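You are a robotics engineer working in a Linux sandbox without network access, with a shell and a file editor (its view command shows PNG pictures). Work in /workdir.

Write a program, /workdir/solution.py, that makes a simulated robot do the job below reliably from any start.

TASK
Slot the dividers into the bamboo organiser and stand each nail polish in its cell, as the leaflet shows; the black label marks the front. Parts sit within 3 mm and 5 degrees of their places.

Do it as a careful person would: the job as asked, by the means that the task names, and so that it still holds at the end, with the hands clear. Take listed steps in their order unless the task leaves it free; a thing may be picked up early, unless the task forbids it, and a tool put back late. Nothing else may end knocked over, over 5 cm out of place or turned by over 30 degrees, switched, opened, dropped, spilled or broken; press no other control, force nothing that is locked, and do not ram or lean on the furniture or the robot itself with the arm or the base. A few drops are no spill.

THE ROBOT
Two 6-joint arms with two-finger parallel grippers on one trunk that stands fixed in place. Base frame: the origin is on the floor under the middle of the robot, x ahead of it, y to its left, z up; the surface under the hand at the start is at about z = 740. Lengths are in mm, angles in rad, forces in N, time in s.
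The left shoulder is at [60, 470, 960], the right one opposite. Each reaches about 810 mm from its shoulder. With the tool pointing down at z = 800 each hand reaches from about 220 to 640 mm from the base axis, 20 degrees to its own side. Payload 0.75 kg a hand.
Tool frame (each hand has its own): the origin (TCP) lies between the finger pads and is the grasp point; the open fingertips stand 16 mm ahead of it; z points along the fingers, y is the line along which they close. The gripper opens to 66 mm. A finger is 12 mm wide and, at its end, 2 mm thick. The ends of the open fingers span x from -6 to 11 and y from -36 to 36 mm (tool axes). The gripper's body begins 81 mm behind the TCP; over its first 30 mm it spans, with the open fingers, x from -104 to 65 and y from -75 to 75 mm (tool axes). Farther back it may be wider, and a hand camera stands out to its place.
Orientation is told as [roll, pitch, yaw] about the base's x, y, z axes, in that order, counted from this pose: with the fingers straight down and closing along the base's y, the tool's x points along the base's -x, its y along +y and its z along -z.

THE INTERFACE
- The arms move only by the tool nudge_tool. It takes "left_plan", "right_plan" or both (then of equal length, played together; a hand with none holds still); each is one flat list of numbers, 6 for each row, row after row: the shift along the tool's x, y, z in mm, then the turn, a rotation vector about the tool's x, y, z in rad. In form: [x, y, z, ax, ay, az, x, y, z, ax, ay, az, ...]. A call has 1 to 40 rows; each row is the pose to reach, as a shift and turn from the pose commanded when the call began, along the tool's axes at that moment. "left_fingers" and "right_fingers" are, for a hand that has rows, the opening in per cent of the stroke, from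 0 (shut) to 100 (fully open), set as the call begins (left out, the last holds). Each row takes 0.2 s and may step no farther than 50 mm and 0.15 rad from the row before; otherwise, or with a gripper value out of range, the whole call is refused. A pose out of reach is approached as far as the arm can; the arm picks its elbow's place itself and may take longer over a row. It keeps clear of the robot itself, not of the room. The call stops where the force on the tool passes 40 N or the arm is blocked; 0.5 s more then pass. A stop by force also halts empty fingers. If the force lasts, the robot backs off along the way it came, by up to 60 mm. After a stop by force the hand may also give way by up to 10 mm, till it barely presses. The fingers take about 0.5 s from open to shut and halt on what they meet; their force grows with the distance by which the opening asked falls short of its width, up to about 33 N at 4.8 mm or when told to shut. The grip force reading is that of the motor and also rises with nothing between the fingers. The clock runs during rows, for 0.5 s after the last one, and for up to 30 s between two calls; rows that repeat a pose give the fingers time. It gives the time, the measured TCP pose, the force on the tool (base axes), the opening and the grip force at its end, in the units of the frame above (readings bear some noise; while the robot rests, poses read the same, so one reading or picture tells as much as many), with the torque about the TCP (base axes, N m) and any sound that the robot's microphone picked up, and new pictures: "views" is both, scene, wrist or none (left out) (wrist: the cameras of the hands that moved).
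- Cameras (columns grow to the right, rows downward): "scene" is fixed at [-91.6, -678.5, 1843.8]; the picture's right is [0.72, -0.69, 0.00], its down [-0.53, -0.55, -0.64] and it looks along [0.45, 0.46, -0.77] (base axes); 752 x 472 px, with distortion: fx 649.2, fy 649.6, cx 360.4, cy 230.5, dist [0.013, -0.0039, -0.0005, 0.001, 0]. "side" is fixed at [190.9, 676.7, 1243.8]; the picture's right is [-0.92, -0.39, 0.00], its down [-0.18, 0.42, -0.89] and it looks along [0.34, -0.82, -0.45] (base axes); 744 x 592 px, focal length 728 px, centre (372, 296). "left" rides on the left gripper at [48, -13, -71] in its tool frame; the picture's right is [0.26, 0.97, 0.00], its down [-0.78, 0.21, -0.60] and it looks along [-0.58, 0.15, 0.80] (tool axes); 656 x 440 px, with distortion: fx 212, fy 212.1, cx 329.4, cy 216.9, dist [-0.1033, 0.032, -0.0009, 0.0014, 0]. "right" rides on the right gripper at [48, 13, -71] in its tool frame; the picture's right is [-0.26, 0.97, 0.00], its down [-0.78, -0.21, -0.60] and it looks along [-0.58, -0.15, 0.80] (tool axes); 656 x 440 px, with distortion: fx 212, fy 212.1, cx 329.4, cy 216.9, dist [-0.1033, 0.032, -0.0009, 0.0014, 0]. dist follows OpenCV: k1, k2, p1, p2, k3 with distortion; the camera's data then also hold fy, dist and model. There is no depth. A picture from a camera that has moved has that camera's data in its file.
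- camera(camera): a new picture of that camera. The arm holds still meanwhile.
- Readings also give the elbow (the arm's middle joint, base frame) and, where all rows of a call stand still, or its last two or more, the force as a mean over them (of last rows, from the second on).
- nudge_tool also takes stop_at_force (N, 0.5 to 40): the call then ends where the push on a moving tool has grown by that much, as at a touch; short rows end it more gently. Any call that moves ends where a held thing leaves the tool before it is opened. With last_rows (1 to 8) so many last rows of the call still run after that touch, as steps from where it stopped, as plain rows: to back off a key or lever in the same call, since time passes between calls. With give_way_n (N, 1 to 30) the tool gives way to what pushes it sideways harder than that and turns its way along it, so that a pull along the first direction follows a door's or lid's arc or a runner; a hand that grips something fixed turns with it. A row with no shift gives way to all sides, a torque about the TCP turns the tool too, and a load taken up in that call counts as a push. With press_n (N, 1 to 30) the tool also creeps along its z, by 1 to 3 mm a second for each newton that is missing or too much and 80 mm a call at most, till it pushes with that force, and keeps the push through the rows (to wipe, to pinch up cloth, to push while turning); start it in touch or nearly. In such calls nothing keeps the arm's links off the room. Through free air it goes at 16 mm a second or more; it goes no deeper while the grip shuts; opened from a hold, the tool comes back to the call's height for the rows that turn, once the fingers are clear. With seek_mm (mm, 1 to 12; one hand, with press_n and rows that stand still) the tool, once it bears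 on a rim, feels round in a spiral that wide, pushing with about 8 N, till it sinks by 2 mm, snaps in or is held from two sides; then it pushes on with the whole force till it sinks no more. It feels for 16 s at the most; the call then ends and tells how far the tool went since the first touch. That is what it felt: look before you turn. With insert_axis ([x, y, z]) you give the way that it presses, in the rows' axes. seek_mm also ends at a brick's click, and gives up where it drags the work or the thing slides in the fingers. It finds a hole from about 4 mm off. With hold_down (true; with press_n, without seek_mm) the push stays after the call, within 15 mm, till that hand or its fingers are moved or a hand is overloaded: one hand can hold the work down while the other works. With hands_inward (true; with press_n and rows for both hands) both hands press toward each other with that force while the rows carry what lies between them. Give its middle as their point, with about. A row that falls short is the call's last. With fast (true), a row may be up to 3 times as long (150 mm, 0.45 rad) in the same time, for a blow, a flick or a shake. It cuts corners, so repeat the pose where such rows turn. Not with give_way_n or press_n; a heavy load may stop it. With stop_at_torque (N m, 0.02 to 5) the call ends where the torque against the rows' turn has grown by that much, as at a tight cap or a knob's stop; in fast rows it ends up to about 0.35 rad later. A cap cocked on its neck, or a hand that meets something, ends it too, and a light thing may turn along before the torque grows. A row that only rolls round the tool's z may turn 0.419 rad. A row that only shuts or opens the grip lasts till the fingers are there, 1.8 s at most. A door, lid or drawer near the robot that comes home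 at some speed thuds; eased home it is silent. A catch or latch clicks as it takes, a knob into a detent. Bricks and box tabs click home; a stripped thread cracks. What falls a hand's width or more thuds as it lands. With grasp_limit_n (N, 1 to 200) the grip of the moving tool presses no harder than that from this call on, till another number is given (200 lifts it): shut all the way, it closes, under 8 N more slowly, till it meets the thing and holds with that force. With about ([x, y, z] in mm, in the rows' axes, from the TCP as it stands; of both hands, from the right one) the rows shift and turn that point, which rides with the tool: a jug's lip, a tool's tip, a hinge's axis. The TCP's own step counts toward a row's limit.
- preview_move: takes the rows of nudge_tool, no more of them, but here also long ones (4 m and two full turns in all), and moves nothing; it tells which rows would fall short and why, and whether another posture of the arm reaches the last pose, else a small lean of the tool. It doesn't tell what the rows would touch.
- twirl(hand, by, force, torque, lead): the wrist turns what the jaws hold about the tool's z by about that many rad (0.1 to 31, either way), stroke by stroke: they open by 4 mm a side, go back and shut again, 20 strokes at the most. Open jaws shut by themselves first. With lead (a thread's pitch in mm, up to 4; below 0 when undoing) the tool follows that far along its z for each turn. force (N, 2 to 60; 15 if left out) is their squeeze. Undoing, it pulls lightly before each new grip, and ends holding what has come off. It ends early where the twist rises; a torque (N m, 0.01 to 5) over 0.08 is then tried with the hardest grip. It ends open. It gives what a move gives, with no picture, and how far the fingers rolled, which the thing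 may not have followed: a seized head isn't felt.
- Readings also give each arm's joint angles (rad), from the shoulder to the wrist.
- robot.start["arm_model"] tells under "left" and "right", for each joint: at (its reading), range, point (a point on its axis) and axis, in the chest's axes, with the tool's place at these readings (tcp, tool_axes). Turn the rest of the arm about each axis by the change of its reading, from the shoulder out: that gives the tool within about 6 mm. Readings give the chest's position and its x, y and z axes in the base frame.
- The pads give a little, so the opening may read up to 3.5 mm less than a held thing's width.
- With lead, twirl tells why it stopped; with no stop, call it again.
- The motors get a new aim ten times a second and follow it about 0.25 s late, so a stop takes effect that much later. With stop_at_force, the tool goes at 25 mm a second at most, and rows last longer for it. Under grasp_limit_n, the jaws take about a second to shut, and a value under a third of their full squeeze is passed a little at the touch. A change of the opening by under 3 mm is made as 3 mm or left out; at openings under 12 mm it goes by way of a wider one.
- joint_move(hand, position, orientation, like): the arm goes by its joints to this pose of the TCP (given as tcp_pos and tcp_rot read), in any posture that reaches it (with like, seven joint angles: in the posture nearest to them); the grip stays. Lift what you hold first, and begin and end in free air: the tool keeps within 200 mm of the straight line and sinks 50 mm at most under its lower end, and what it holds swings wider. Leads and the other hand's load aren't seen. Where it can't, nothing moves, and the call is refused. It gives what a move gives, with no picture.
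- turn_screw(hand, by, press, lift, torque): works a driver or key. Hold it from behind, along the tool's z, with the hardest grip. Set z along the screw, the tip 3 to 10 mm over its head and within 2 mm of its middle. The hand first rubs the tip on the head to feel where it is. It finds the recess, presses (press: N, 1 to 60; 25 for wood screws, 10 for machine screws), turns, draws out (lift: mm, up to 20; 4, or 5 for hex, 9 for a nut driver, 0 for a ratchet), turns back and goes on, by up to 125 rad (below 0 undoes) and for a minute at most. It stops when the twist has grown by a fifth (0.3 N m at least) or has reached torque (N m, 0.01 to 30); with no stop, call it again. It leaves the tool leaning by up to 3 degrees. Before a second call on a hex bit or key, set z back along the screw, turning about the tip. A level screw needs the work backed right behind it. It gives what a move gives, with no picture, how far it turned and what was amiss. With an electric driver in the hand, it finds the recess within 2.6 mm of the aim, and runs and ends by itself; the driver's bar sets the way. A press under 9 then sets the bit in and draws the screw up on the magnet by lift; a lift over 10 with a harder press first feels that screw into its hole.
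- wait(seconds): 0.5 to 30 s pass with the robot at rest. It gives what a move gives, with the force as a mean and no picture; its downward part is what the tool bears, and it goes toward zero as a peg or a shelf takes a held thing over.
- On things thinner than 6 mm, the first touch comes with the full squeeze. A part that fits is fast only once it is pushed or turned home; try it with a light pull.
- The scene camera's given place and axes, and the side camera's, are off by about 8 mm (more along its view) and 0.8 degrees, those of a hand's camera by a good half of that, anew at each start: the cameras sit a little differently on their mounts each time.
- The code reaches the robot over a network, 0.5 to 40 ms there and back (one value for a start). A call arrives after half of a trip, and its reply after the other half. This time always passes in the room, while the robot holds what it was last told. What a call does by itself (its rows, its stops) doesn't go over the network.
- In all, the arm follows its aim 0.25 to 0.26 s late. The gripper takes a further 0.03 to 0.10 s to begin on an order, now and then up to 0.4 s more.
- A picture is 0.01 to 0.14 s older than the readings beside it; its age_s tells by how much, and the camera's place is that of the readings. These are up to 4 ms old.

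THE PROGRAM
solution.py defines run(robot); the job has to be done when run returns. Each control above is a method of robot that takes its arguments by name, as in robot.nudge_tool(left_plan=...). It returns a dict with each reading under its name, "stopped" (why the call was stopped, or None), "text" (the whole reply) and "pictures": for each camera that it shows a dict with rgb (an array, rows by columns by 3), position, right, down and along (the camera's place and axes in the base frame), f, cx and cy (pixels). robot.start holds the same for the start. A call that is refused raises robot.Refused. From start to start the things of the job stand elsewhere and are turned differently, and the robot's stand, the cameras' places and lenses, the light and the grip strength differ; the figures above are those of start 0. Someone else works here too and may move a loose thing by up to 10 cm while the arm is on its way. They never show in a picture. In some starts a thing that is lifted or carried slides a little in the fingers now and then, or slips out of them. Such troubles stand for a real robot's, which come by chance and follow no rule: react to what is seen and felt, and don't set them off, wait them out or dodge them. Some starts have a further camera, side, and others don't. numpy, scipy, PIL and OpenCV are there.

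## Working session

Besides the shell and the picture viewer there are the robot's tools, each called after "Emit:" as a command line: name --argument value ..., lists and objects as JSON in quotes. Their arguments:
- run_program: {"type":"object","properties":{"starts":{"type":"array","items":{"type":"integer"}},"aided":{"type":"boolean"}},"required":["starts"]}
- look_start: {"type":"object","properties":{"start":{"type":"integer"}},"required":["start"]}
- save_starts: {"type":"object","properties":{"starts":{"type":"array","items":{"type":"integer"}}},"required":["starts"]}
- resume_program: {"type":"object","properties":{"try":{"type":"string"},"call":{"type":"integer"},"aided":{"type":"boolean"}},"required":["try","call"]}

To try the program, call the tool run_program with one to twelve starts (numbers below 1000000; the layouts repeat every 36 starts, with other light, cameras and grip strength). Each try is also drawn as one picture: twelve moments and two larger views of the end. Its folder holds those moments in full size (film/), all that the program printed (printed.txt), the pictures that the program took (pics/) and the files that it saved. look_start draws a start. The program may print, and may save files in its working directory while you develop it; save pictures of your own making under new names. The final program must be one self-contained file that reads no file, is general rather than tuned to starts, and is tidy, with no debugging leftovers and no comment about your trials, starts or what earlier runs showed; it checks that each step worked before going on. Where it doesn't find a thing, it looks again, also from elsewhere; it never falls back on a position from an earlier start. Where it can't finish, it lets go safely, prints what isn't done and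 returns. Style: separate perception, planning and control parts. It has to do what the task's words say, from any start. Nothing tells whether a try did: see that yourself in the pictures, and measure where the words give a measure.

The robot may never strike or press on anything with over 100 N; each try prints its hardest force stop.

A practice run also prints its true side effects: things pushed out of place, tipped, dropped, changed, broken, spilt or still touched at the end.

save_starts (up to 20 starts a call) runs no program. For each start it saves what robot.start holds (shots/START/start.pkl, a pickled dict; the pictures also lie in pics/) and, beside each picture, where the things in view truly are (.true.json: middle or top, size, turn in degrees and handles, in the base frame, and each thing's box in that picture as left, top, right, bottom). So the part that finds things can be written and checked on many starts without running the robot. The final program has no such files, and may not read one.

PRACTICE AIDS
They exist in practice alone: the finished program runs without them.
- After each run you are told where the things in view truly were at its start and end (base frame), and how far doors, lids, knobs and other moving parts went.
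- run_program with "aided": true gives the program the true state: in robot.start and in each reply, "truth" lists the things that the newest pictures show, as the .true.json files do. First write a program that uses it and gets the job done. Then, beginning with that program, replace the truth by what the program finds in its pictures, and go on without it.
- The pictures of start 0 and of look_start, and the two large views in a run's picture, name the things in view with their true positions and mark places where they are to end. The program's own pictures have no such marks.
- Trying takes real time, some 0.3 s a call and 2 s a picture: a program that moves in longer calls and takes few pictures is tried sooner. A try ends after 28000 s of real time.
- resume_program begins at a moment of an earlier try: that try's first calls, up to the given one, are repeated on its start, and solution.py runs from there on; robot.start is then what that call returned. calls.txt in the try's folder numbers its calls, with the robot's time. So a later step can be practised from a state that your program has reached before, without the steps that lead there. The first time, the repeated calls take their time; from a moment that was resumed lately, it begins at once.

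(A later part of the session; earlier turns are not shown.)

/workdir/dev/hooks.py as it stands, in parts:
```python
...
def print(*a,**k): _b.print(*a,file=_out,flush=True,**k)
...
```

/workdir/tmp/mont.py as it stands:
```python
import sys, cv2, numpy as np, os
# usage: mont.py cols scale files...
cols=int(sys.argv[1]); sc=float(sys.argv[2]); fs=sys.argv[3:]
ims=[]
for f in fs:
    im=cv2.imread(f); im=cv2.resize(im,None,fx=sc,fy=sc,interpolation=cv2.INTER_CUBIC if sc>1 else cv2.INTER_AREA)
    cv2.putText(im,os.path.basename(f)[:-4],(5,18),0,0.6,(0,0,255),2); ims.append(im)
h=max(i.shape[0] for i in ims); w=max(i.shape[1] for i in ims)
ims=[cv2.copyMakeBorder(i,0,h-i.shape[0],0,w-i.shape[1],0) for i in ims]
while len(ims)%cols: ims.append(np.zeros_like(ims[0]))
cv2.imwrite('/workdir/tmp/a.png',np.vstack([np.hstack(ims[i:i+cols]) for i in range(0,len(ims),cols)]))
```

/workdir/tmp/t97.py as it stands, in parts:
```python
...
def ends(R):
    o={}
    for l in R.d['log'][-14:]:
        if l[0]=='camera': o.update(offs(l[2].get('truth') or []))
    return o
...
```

```bash
cd /workdir && cat > tmp/t203.py <<'E'
import glob,os,re,itertools
for d in sorted(glob.glob('runs/05[234]_start*')):
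    fs=sorted(f for f in os.listdir(d+'/pics') if f.endswith('.png') and not f.startswith('000'))
    seq=[(int(f[:3]),f[4].upper()) for f in fs]
    # pair pictures with consecutive numbers
    tok=[];i=0
    while i<len(seq):
        if i+1<len(seq) and seq[i+1][0]==seq[i][0]+1 and seq[i+1][1]!=seq[i][1]:
            tok.append((seq[i][0],'a' if seq[i][1]=='L' else 'b')); i+=2
        else: tok.append(seq[i]); i+=1
    print(d[-3:],''.join(t for _,t in tok))
E
python tmp/t203.py
```

```text
228 aaaaaaLLbbbbLLbbbbLLbbbbLLLLLbbbbbLLbbbbLLbbbbLLbbbbLLLRRLaaRRLaaRRLaaRRLaaRRLaaRRLaaRRLaaaaaRRR
229 aaaaaaLLbbbbLLbbbbLLbbbbbLLLLLbbbbLLbbbbLLbbbbLLbbbbLLLRRLaaRRLaaRRLaaRRLaaRRLaaRRRRRRRRRRaRRLaaRRLaaaaaRRR
230 aaaaaaLLbbbbbLLbbbbLLbbbbLLLLLbbbbLLbbbbLLbbbbLLbbbbLLLRRLaaRRLaaRRLaaRRLaaRRLaaRRLaaRRLaaaaaRRR
231 aaaaaaaLLbbbbLLbbbbbLLbbbbbLLLLLbbbbLLbbbbLLbbbbbLLbbbbLLLRRLaaRRLaaRRLaaRRRRRRRLaaRRLaaRRLaaRRLaaaaaRRR
232 aaaaaaLLbbbbLLbbbbLLbbbbLLLLLbbbbLLbbbbLLbbbbLLbbbbLLLRRLaaRRLaaRRLaaRRLaaRRLaaRRLaaRRLaaRRLaaRRLaaaaaRRR
233 aaaaaaLLbbbbLLbbbbbLLbbbbbLLLLLbbbbLLbbbbLLbbbbLLbbbbLLLRRLaaRRLaaRRLaaRRLaaRRLaaRRLaaRRLaaaaaRRR
234 aaaaaaLLbbbbLLbbbbLLbbbbLLLLLbbbbLLbbbbLLbbbbLLbbbbLLLRRLaaRRLaaRRLaaRRLaaRRLaaRRLaaRRLaaRRLaLRaaaRRR
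235 aaaaaaLLbbbbLLbbbbLLbbbbLLLLLbbbbLLbbbbLLbbbbLLbbbbLLLRRLaaRRLaaRRLaaRRLaaRRLaaRRLaaRRLaaaaaRRR
236 aaaaaaaLLbbbbLLbbbbLLbbbbbLLLLLbbbbbLLbbbbLLbbbbbLLbbbbLLLRRLaaRRLaaRRLaaRRLaaRRLaaRRLaaRRLaaaaaRRR
237 aaaaaaLLbbbbbLLbbbbLLbbbbLLLLLbbbbLLbbbbbLLbbbbLLbbbbbLLLRRLaaRRLaaRRLaaRRLaaRRLaaRRLaaRRLaaaaaRRR
238 aaaaaaLLbbbbLLbbbbLLbbbbLLLLLbbbbLLbbbbLLbbbbbLLbbbbLLLRRLaaRRLaaRRLaaRRLaaRRLaaRRLaaRRLaaaaaRRR
239 aaaaaaLLbbbbbLLbbbbbLLbbbbLLLLLbbbbLLbbbbLLbbbbLLbbbbbLLLRRLaaRRLaaRRLaaRRLaaRRLaaRRRRRRRRRRRRaRRLaaRRLaaRRLaaaaaRRR
240 aaaaaaaLLbbbbLLbbbbLLbbbbbLLLLLbbbbLLbbbbLLbbbbbLLbbbbLLLRRLaaRRLaaRRLaaRRLaaRRLaaRRLaaRRLaaaaaRRR
241 aaaaaaaLLbbbbaaaLLbbbbLLbbbbLLLLLbbbbLLbbbbLLbbbbLLbbbbLLLRRLaaRRLaaRRLaaRRLaaRRLaaRRLaaRRLaaRRLaaaaaRRR
242 aaaaaaaaaaaaLLbbbbaaaLLbbbbLLbbbbbLLLaaaaaaLLbbbbbLLbbbbLLbbbbLLbbbbbLLLRRLaaRRLaaRRLaaRRLaaRRLaaRRLaaRRLaaaaaRRR
243 aaaaaaLLbbbbbbLLbbbbLLbbbbbLLLLLbbbbLLbbbbLLbbbbLLbbbbLLLRRLaaRRLaaRRLaaRRLaaRRLaaRRLaaRRLaaaaaRRR
244 aaaaaaaLLbbbbbLLbbbbLLbbbbLLLLLbbbbLLbbbbbLLbbbbLLbbbbLLLRRLaaRRLaaRRLaaRRLaaRRLaaRRLaaRRLaaaaaRRR
245 aaaaaaLLbbbbLLbbbbLLbbbbLLLLLbbbbLLbbbbLLbbbbLLbbbbbLLLRRLaaRRLaaRRLaaRRLaaRRLaaRRLaaRRLaaaaaRRR
246 aaaaaaaaLLbbbbLLbbbbLLbbbbLLLLLbbbbLLbbbbLLbbbbLLbbbbLLLRRLaaRRLaaRRLaaRRLaaRRLaaRRLaaRRLaaRRLaaaaaRRR
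247 aaaaaaaaaLLbbbbLLbbbbLLbbbbLLLaaaLLbbbbLLbbbbbbLLbbbbLLbbbbLLLRRLaaRRLaaRRLaaRRLaaRRLaaRRLaaRRLaaaaaaaaRRR
248 aaaaaaLLbbbbLLbbbbLLbbbbLLLLLbbbbLLbbbbLLbbbbLLbbbbbLLLRRLaaRRLaaRRLaaRRLaaRRLaaRRLaaRRLaaRRLaaaaaRRR
249 aaaaaaLLbbbbLLbbbbbLLbbbbLLLLLbbbbLLbbbbLLbbbbLLbbbbLLLRRLaaRRLaaRRLaaRRLaaRRLaaRRLaaRRLaaRRLaaaaaRRR
250 aaaaaaLLbbbbbLLbbbbLLbbbbLLLLLbbbbLLbbbbLLbbbbLLbbbbLLLRRLaaRRLaaRRLaaRRLaaRRLaaRRLaaRRLaaRRLaaRRLaaaaaRRR
251 aaaaaaaaLLbbbbLLbbbbLLbbbbLLLLLbbbbLLbbbbLLbbbbLLbbbbLLLRRLaaRRLaaRRLaaRRLaaRRLaaRRLaaRRLaaRRLaaaaaRRR
252 aaaaaaaaaLLbbbbLLbbbbbLLbbbbLLLaaaLLbbbbLLbbbbLLbbbbLLbbbbLLLRRLaaRRLaaRRLaaRRLaaRRLaaRRLaaRRLaaRRLaaaaaaaaRRR
253 aaaaaaaaLLbbbbbLLbbbbbLLbbbbbLLLLLbbbbLLbbbbLLbbbbLLbbbbLLLRRRRRRRLaaRRLaaRRLaaRRLaaRRLaaRRLaaRRLaaaaaRRR
254 aaaaaaaaaLLbbbbLLbbbbLLbbbbLLLLLbbbbLLbbbbbLLbbbbLLbbbbbbLLLRRLaaRRLaLaaRRLaaRRRRRRLaaRRLaaRRLaaRRLaaaaaRRR
255 aaaaaaLLbbbbLLbbbbLLbbbbLLLLLbbbbLLbbbbLLbbbbbLLbbbbLLLRRLaaRRLaaRRLaaRRLaaRRLaaRRLaaRRLaaaaaRRR
256 aaaaaaaLLbbbbLLbbbbLLbbbbLLLLLbbbbLLbbbbLLbbbbLLbbbbLLLRRLaaRRLaaRRLaaRRLaaRRLaaRRLaaRRLaaRRLaaaaaRRR
257 aaaaaaLLbbbbbLLbbbbLLbbbbLLLLLbbbbLLbbbbLLbbbbLLbbbbLLLRRLaaRRLaaRRLaaRRRRRRRLaaRRLaaRRLaaRRLaaaaaRRR
258 aaaaaaLLbbbbLLbbbbLLbbbbbLLLLLbbbbLLbbbbLLbbbbLLbbbbLLLRRLaaRRRRRRRLaaRRLaaRRLaaRRLaaRRLaaRRLaaRRLaaRRLaaaaaRRR
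259 aaaaaaLLbbbbLLbbbbbLLbbbbLLLLLbbbbLLbbbbLLbbbbLLbbbbLLLRRLaaRRLaaRRLaaRRLaaRRLaaRRLaaRRLaaaaaRRR
260 aaaaaaLLbbbbLLbbbbLLbbbbLLLLLbbbbLLbbbbLLbbbbLLbbbbLLLRRLaaRRLaaRRLaaRRLaaRRLaaRRLaaRRLaaaaaRRR
261 aaLRaaaaaaaaLLbbbbLLbbbbbLLbbbbbLLbbbbbLLLaaaLLbbbbLLbbbbLLbbbbLLbbbbLLLRRLaaRRLaaRRLaaRRLaaRRLaaRRLaaRRLaaaaaRRR
262 aaaaaaLLbbbbLLbbbbbLLbbbbLLLLLbbbbbbLLbbbbbbbLLbbbbbLLbbbbLLLRRLaaRRLaaRRLaaRRLaaRRLaaRRLaaRRLaaaaaRRR
263 aaaaaaaLLbbbbLLbbbbLLbbbbbLLLLLbbbbLLbbbbLLbbbbLLbbbbLLLRRLaaRRLaaRRLaaRRLaaRRLaaRRLaaRRLaaaaaRRR
```

```bash
cd /workdir && cat > tmp/t204.py <<'E'
import glob,os,subprocess
out=[]
for s in (253,254,257,258):
    d=glob.glob('runs/054_start%d'%s)[0]
    fs=sorted(f for f in os.listdir(d+'/pics') if f.endswith('.png') and not f.startswith('000'))
    side=''.join(f[4] for f in fs)
    i=side.index('r'*6)
    j=i
    while side[j]=='r': j+=1
    run=fs[i:j]; print(s,run)
    k=1 if int(run[0][:3])==int(fs[i-1][:3])+1 else 0
    out+=[d+'/pics/'+f for f in (run[k+1],run[k+2],run[-3],run[-1])]
subprocess.run(['python','tmp/mont.py','4','0.55']+out)
E
python tmp/t204.py; cp tmp/a.png tmp/m253.png; ls runs/054_start261/pics | grep -v json | sed 's/.png//; s/_left/L/; s/_right/R/' | head -85 | tr '\n' ' '
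```

```text
253 ['290_right.png', '292_right.png', '302_right.png', '304_right.png', '306_right.png', '308_right.png', '310_right.png']
254 ['365_right.png', '367_right.png', '369_right.png', '371_right.png', '373_right.png', '376_right.png', '378_right.png']
257 ['346_right.png', '348_right.png', '350_right.png', '360_right.png', '362_right.png', '364_right.png', '366_right.png', '368_right.png']
258 ['298_right.png', '300_right.png', '302_right.png', '312_right.png', '314_right.png', '316_right.png', '318_right.png', '320_right.png']
000L 000R 000_scene 000_side 005L 006R 009L 010R 012L 014R 016L 017R 020L 021R 024L 025R 027L 028R 037L 038R 041L 042R 044L 045R 054L 055R 058L 060L 069R 070L 076R 077L 081R 082L 090R 091L 094L 096L 105R 106L 109R 110L 116R 117L 121R 122L 126R 127L 131L 133L 142R 143L 146R 147L 153R 154L 158R 159L 163R 164L 168L 170L 178R 179L 184R 185L 189R 190L 193R 194L 198R 199L 203L 205L 207L 209L 210R 213L 214R 221L 222R 225L 227L 234R 235L 
```

View /workdir/tmp/m253.png

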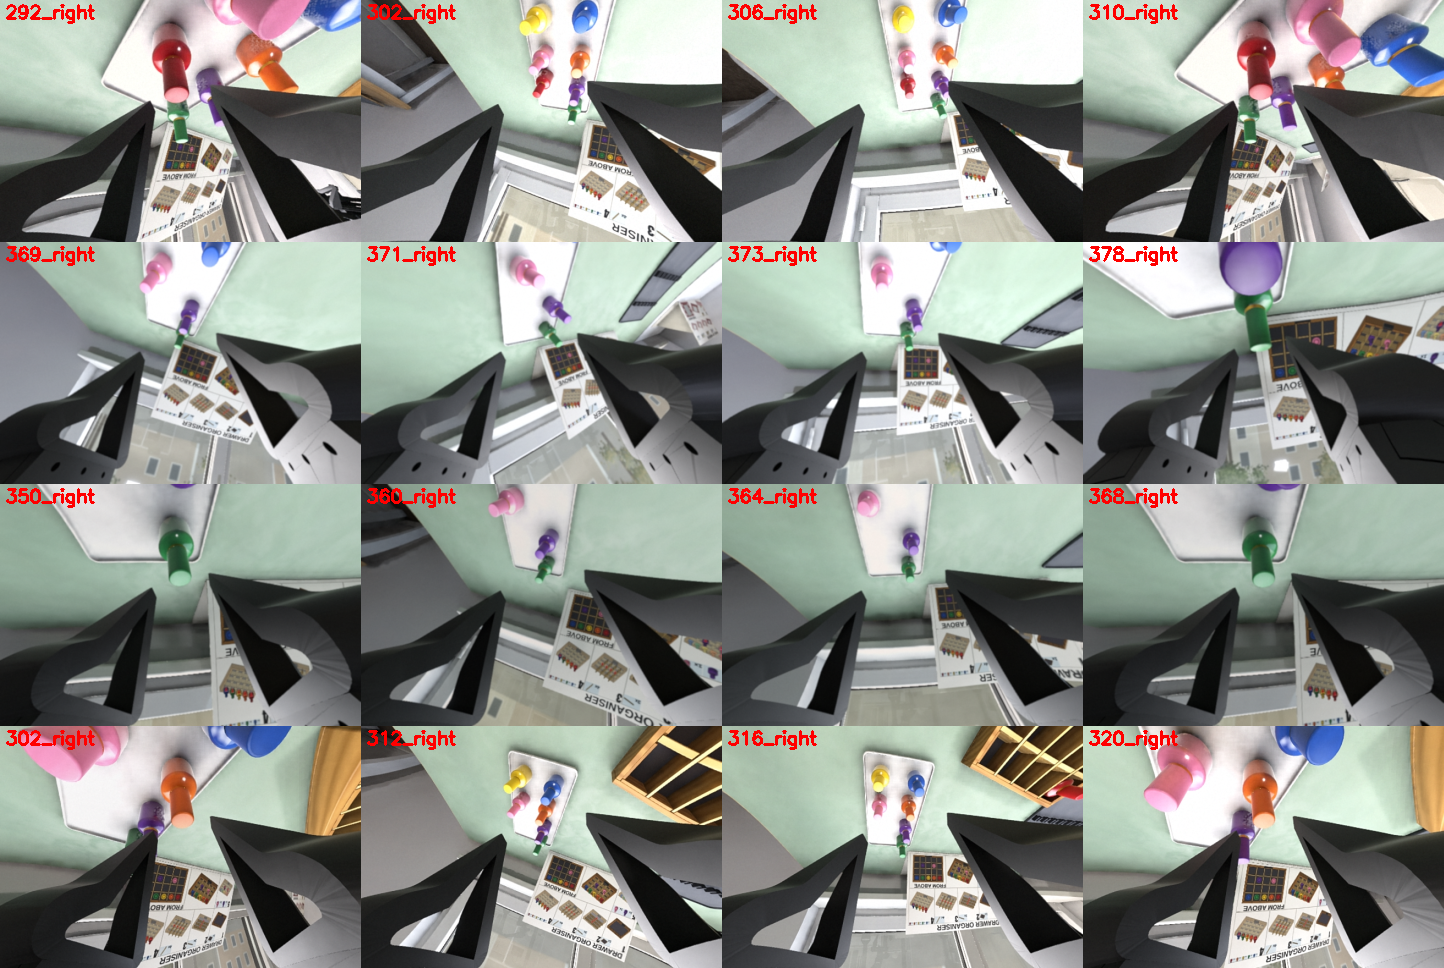

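```bash
cd /workdir/runs/054_start261/pics && python ../../../tmp/mont.py 4 0.55 131_left.png 133_left.png 143_left.png 146_right.png 153_right.png 158_right.png 163_right.png 164_left.png 168_left.png 170_left.png 178_right.png 184_right.png 189_right.png 193_right.png 198_right.png 205_left.png && cp /workdir/tmp/a.png /workdir/tmp/m261.png
cd /workdir && python - <<'E'
import glob,cv2,numpy as np
ims=[]
for d in sorted(glob.glob('runs/054_start*')):
    fs=sorted(glob.glob(d+'/pics/*_right.png'))
    im=cv2.imread(fs[-2])[:230,150:520].copy(); cv2.putText(im,d[-3:],(5,20),0,0.7,(0,0,255),2); ims.append(im)
cv2.imwrite('tmp/ends.png',np.vstack([np.hstack(ims[i:i+4]) for i in range(0,12,4)]))
E
```

```text
(no output)
```

View /workdir/tmp/m261.png

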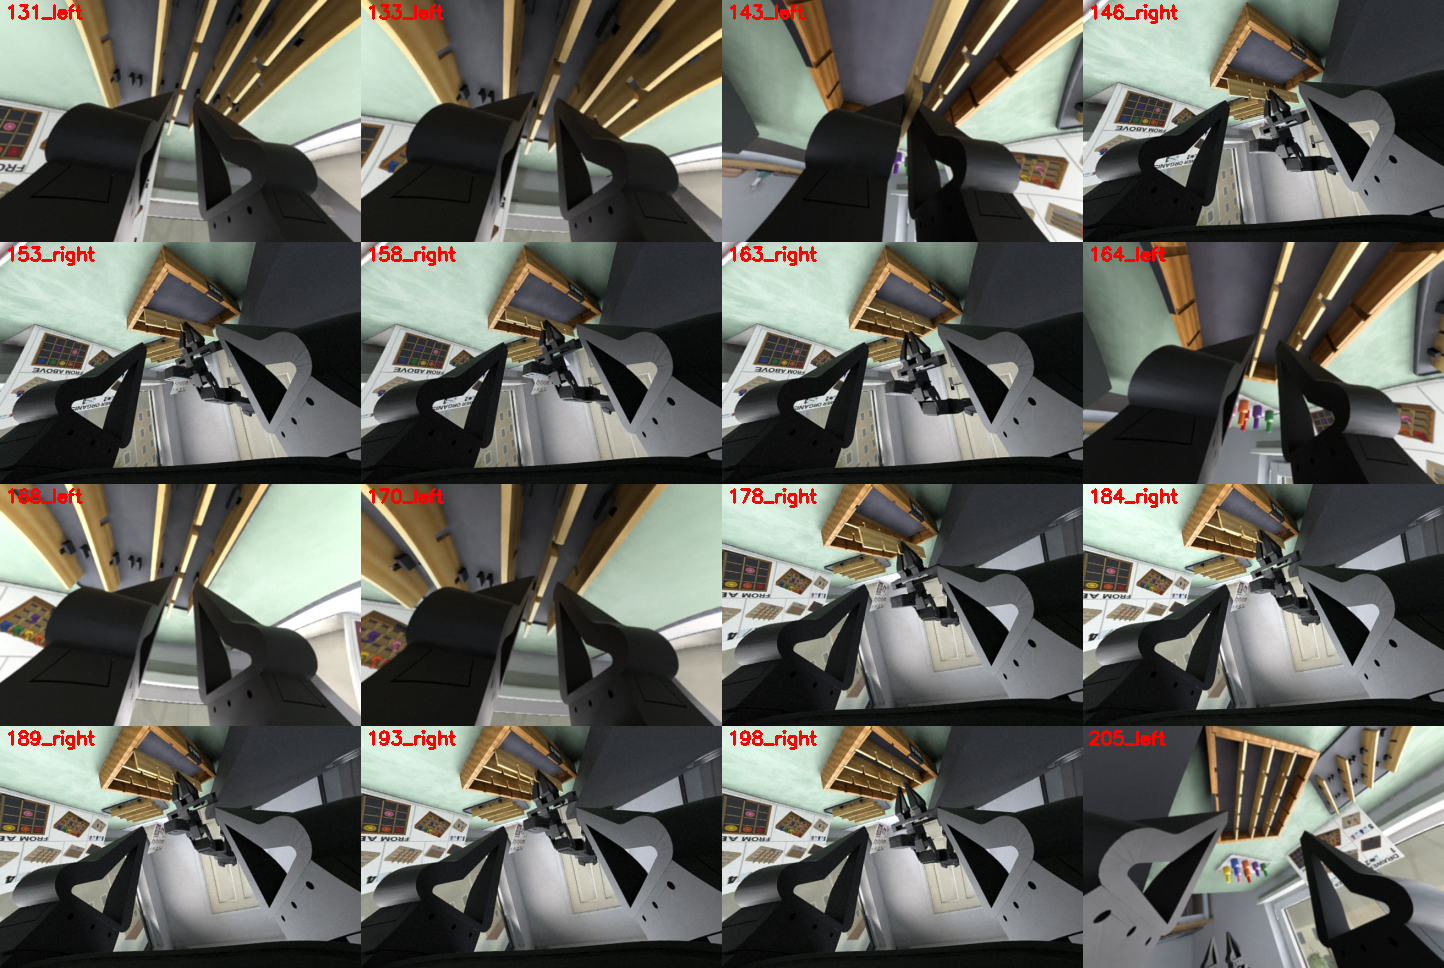

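View /workdir/tmp/ends.png

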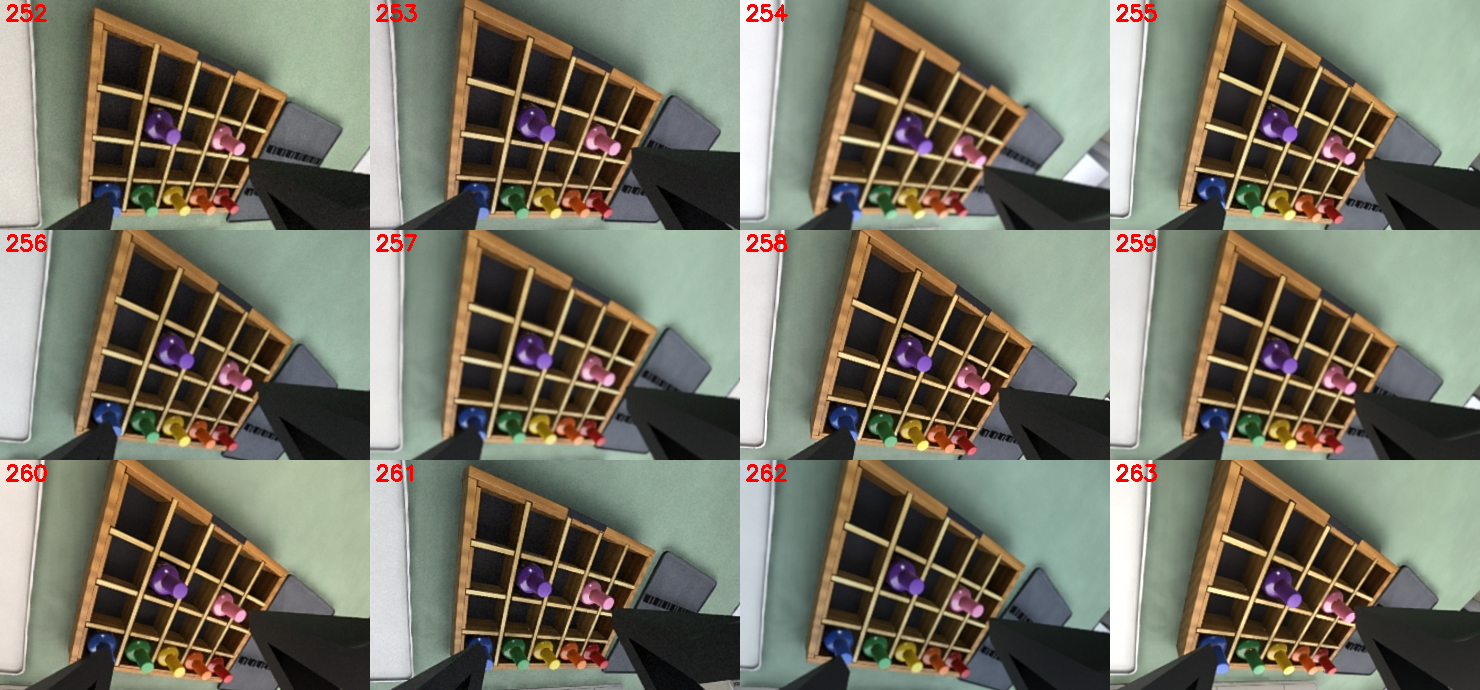

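```bash
cd /workdir/runs/054_start261/pics && python ../../../tmp/mont.py 4 0.55 070_left.png 076_right.png 081_right.png 082_left.png 090_right.png 091_left.png 094_left.png 096_left.png 106_left.png 116_right.png 121_right.png 127_left.png && cp /workdir/tmp/a.png /workdir/tmp/m261.png; cd /workdir; python tmp/lint.py; grep -n -i -E "truth|aided|pickle|open\(|imwrite|debug|todo|trial|earlier|start [0-9]|sleep|robot\.wait" solution.py; grep -n "print(" solution.py; grep -c "" solution.py
```

```text
unused def run
unused arg effect place
2463 lines; longer than 120/130/140: [67, 0, 0]
1180:        trial, fits = Estimate(), {}
1181:        trial.put(name, None, where, covariance)
1183:            trial.put(view, None, view.place, WOBBLE)
1186:            fits[view] = Fit(view, divider_look(name, trial.pose(name)), *trial.predict(name, view), others)
1188:                trial.learn(name, view, fits[view])
1190:        return count, count / (1 + sum(fit.in_view for fit in fits.values())), trial.pose(name)
2419:            print("The organiser is not back where it stood:", trouble)
2458:        print(f"Stopped: {trouble}. Not in place:", ", ".join(map(title, job.undone)) or "nothing that is known")
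2462:        print("The hands could not be taken clear:", trouble)
2462
```

View /workdir/tmp/m261.png

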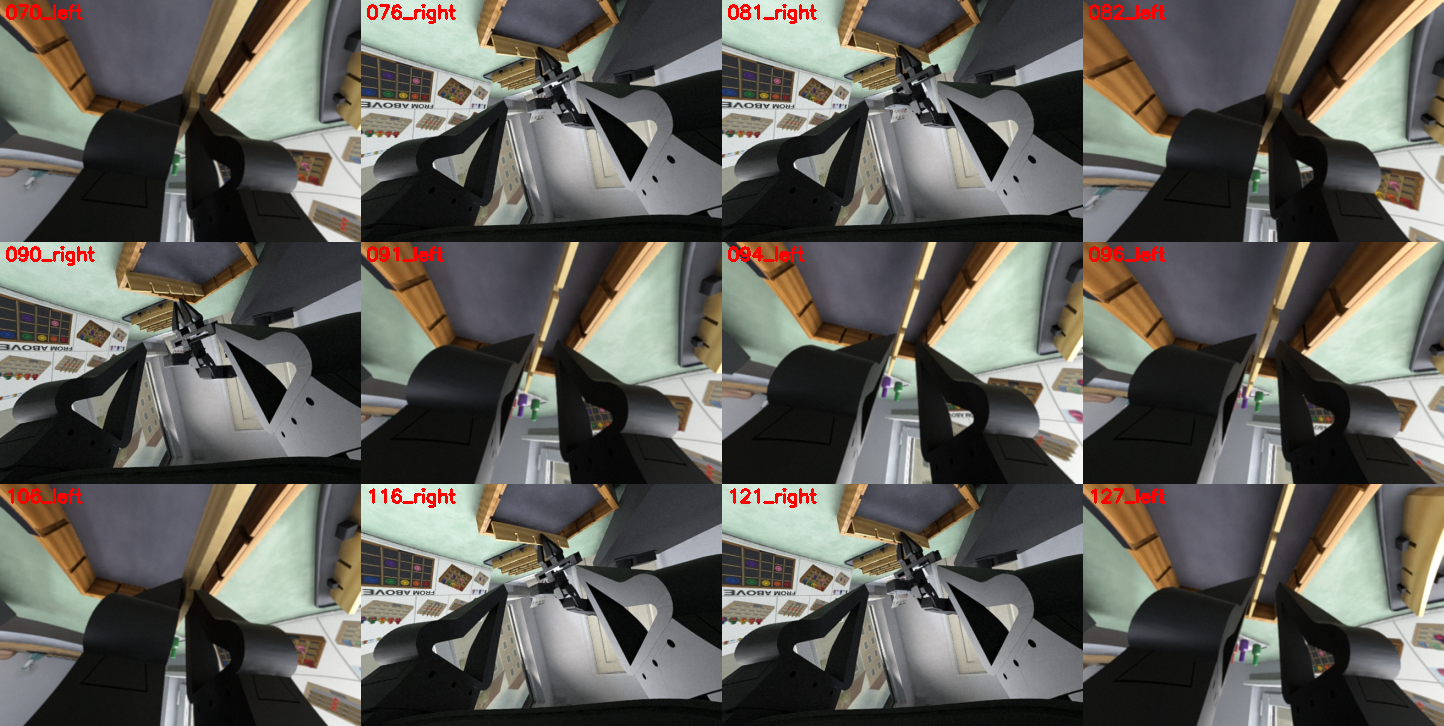

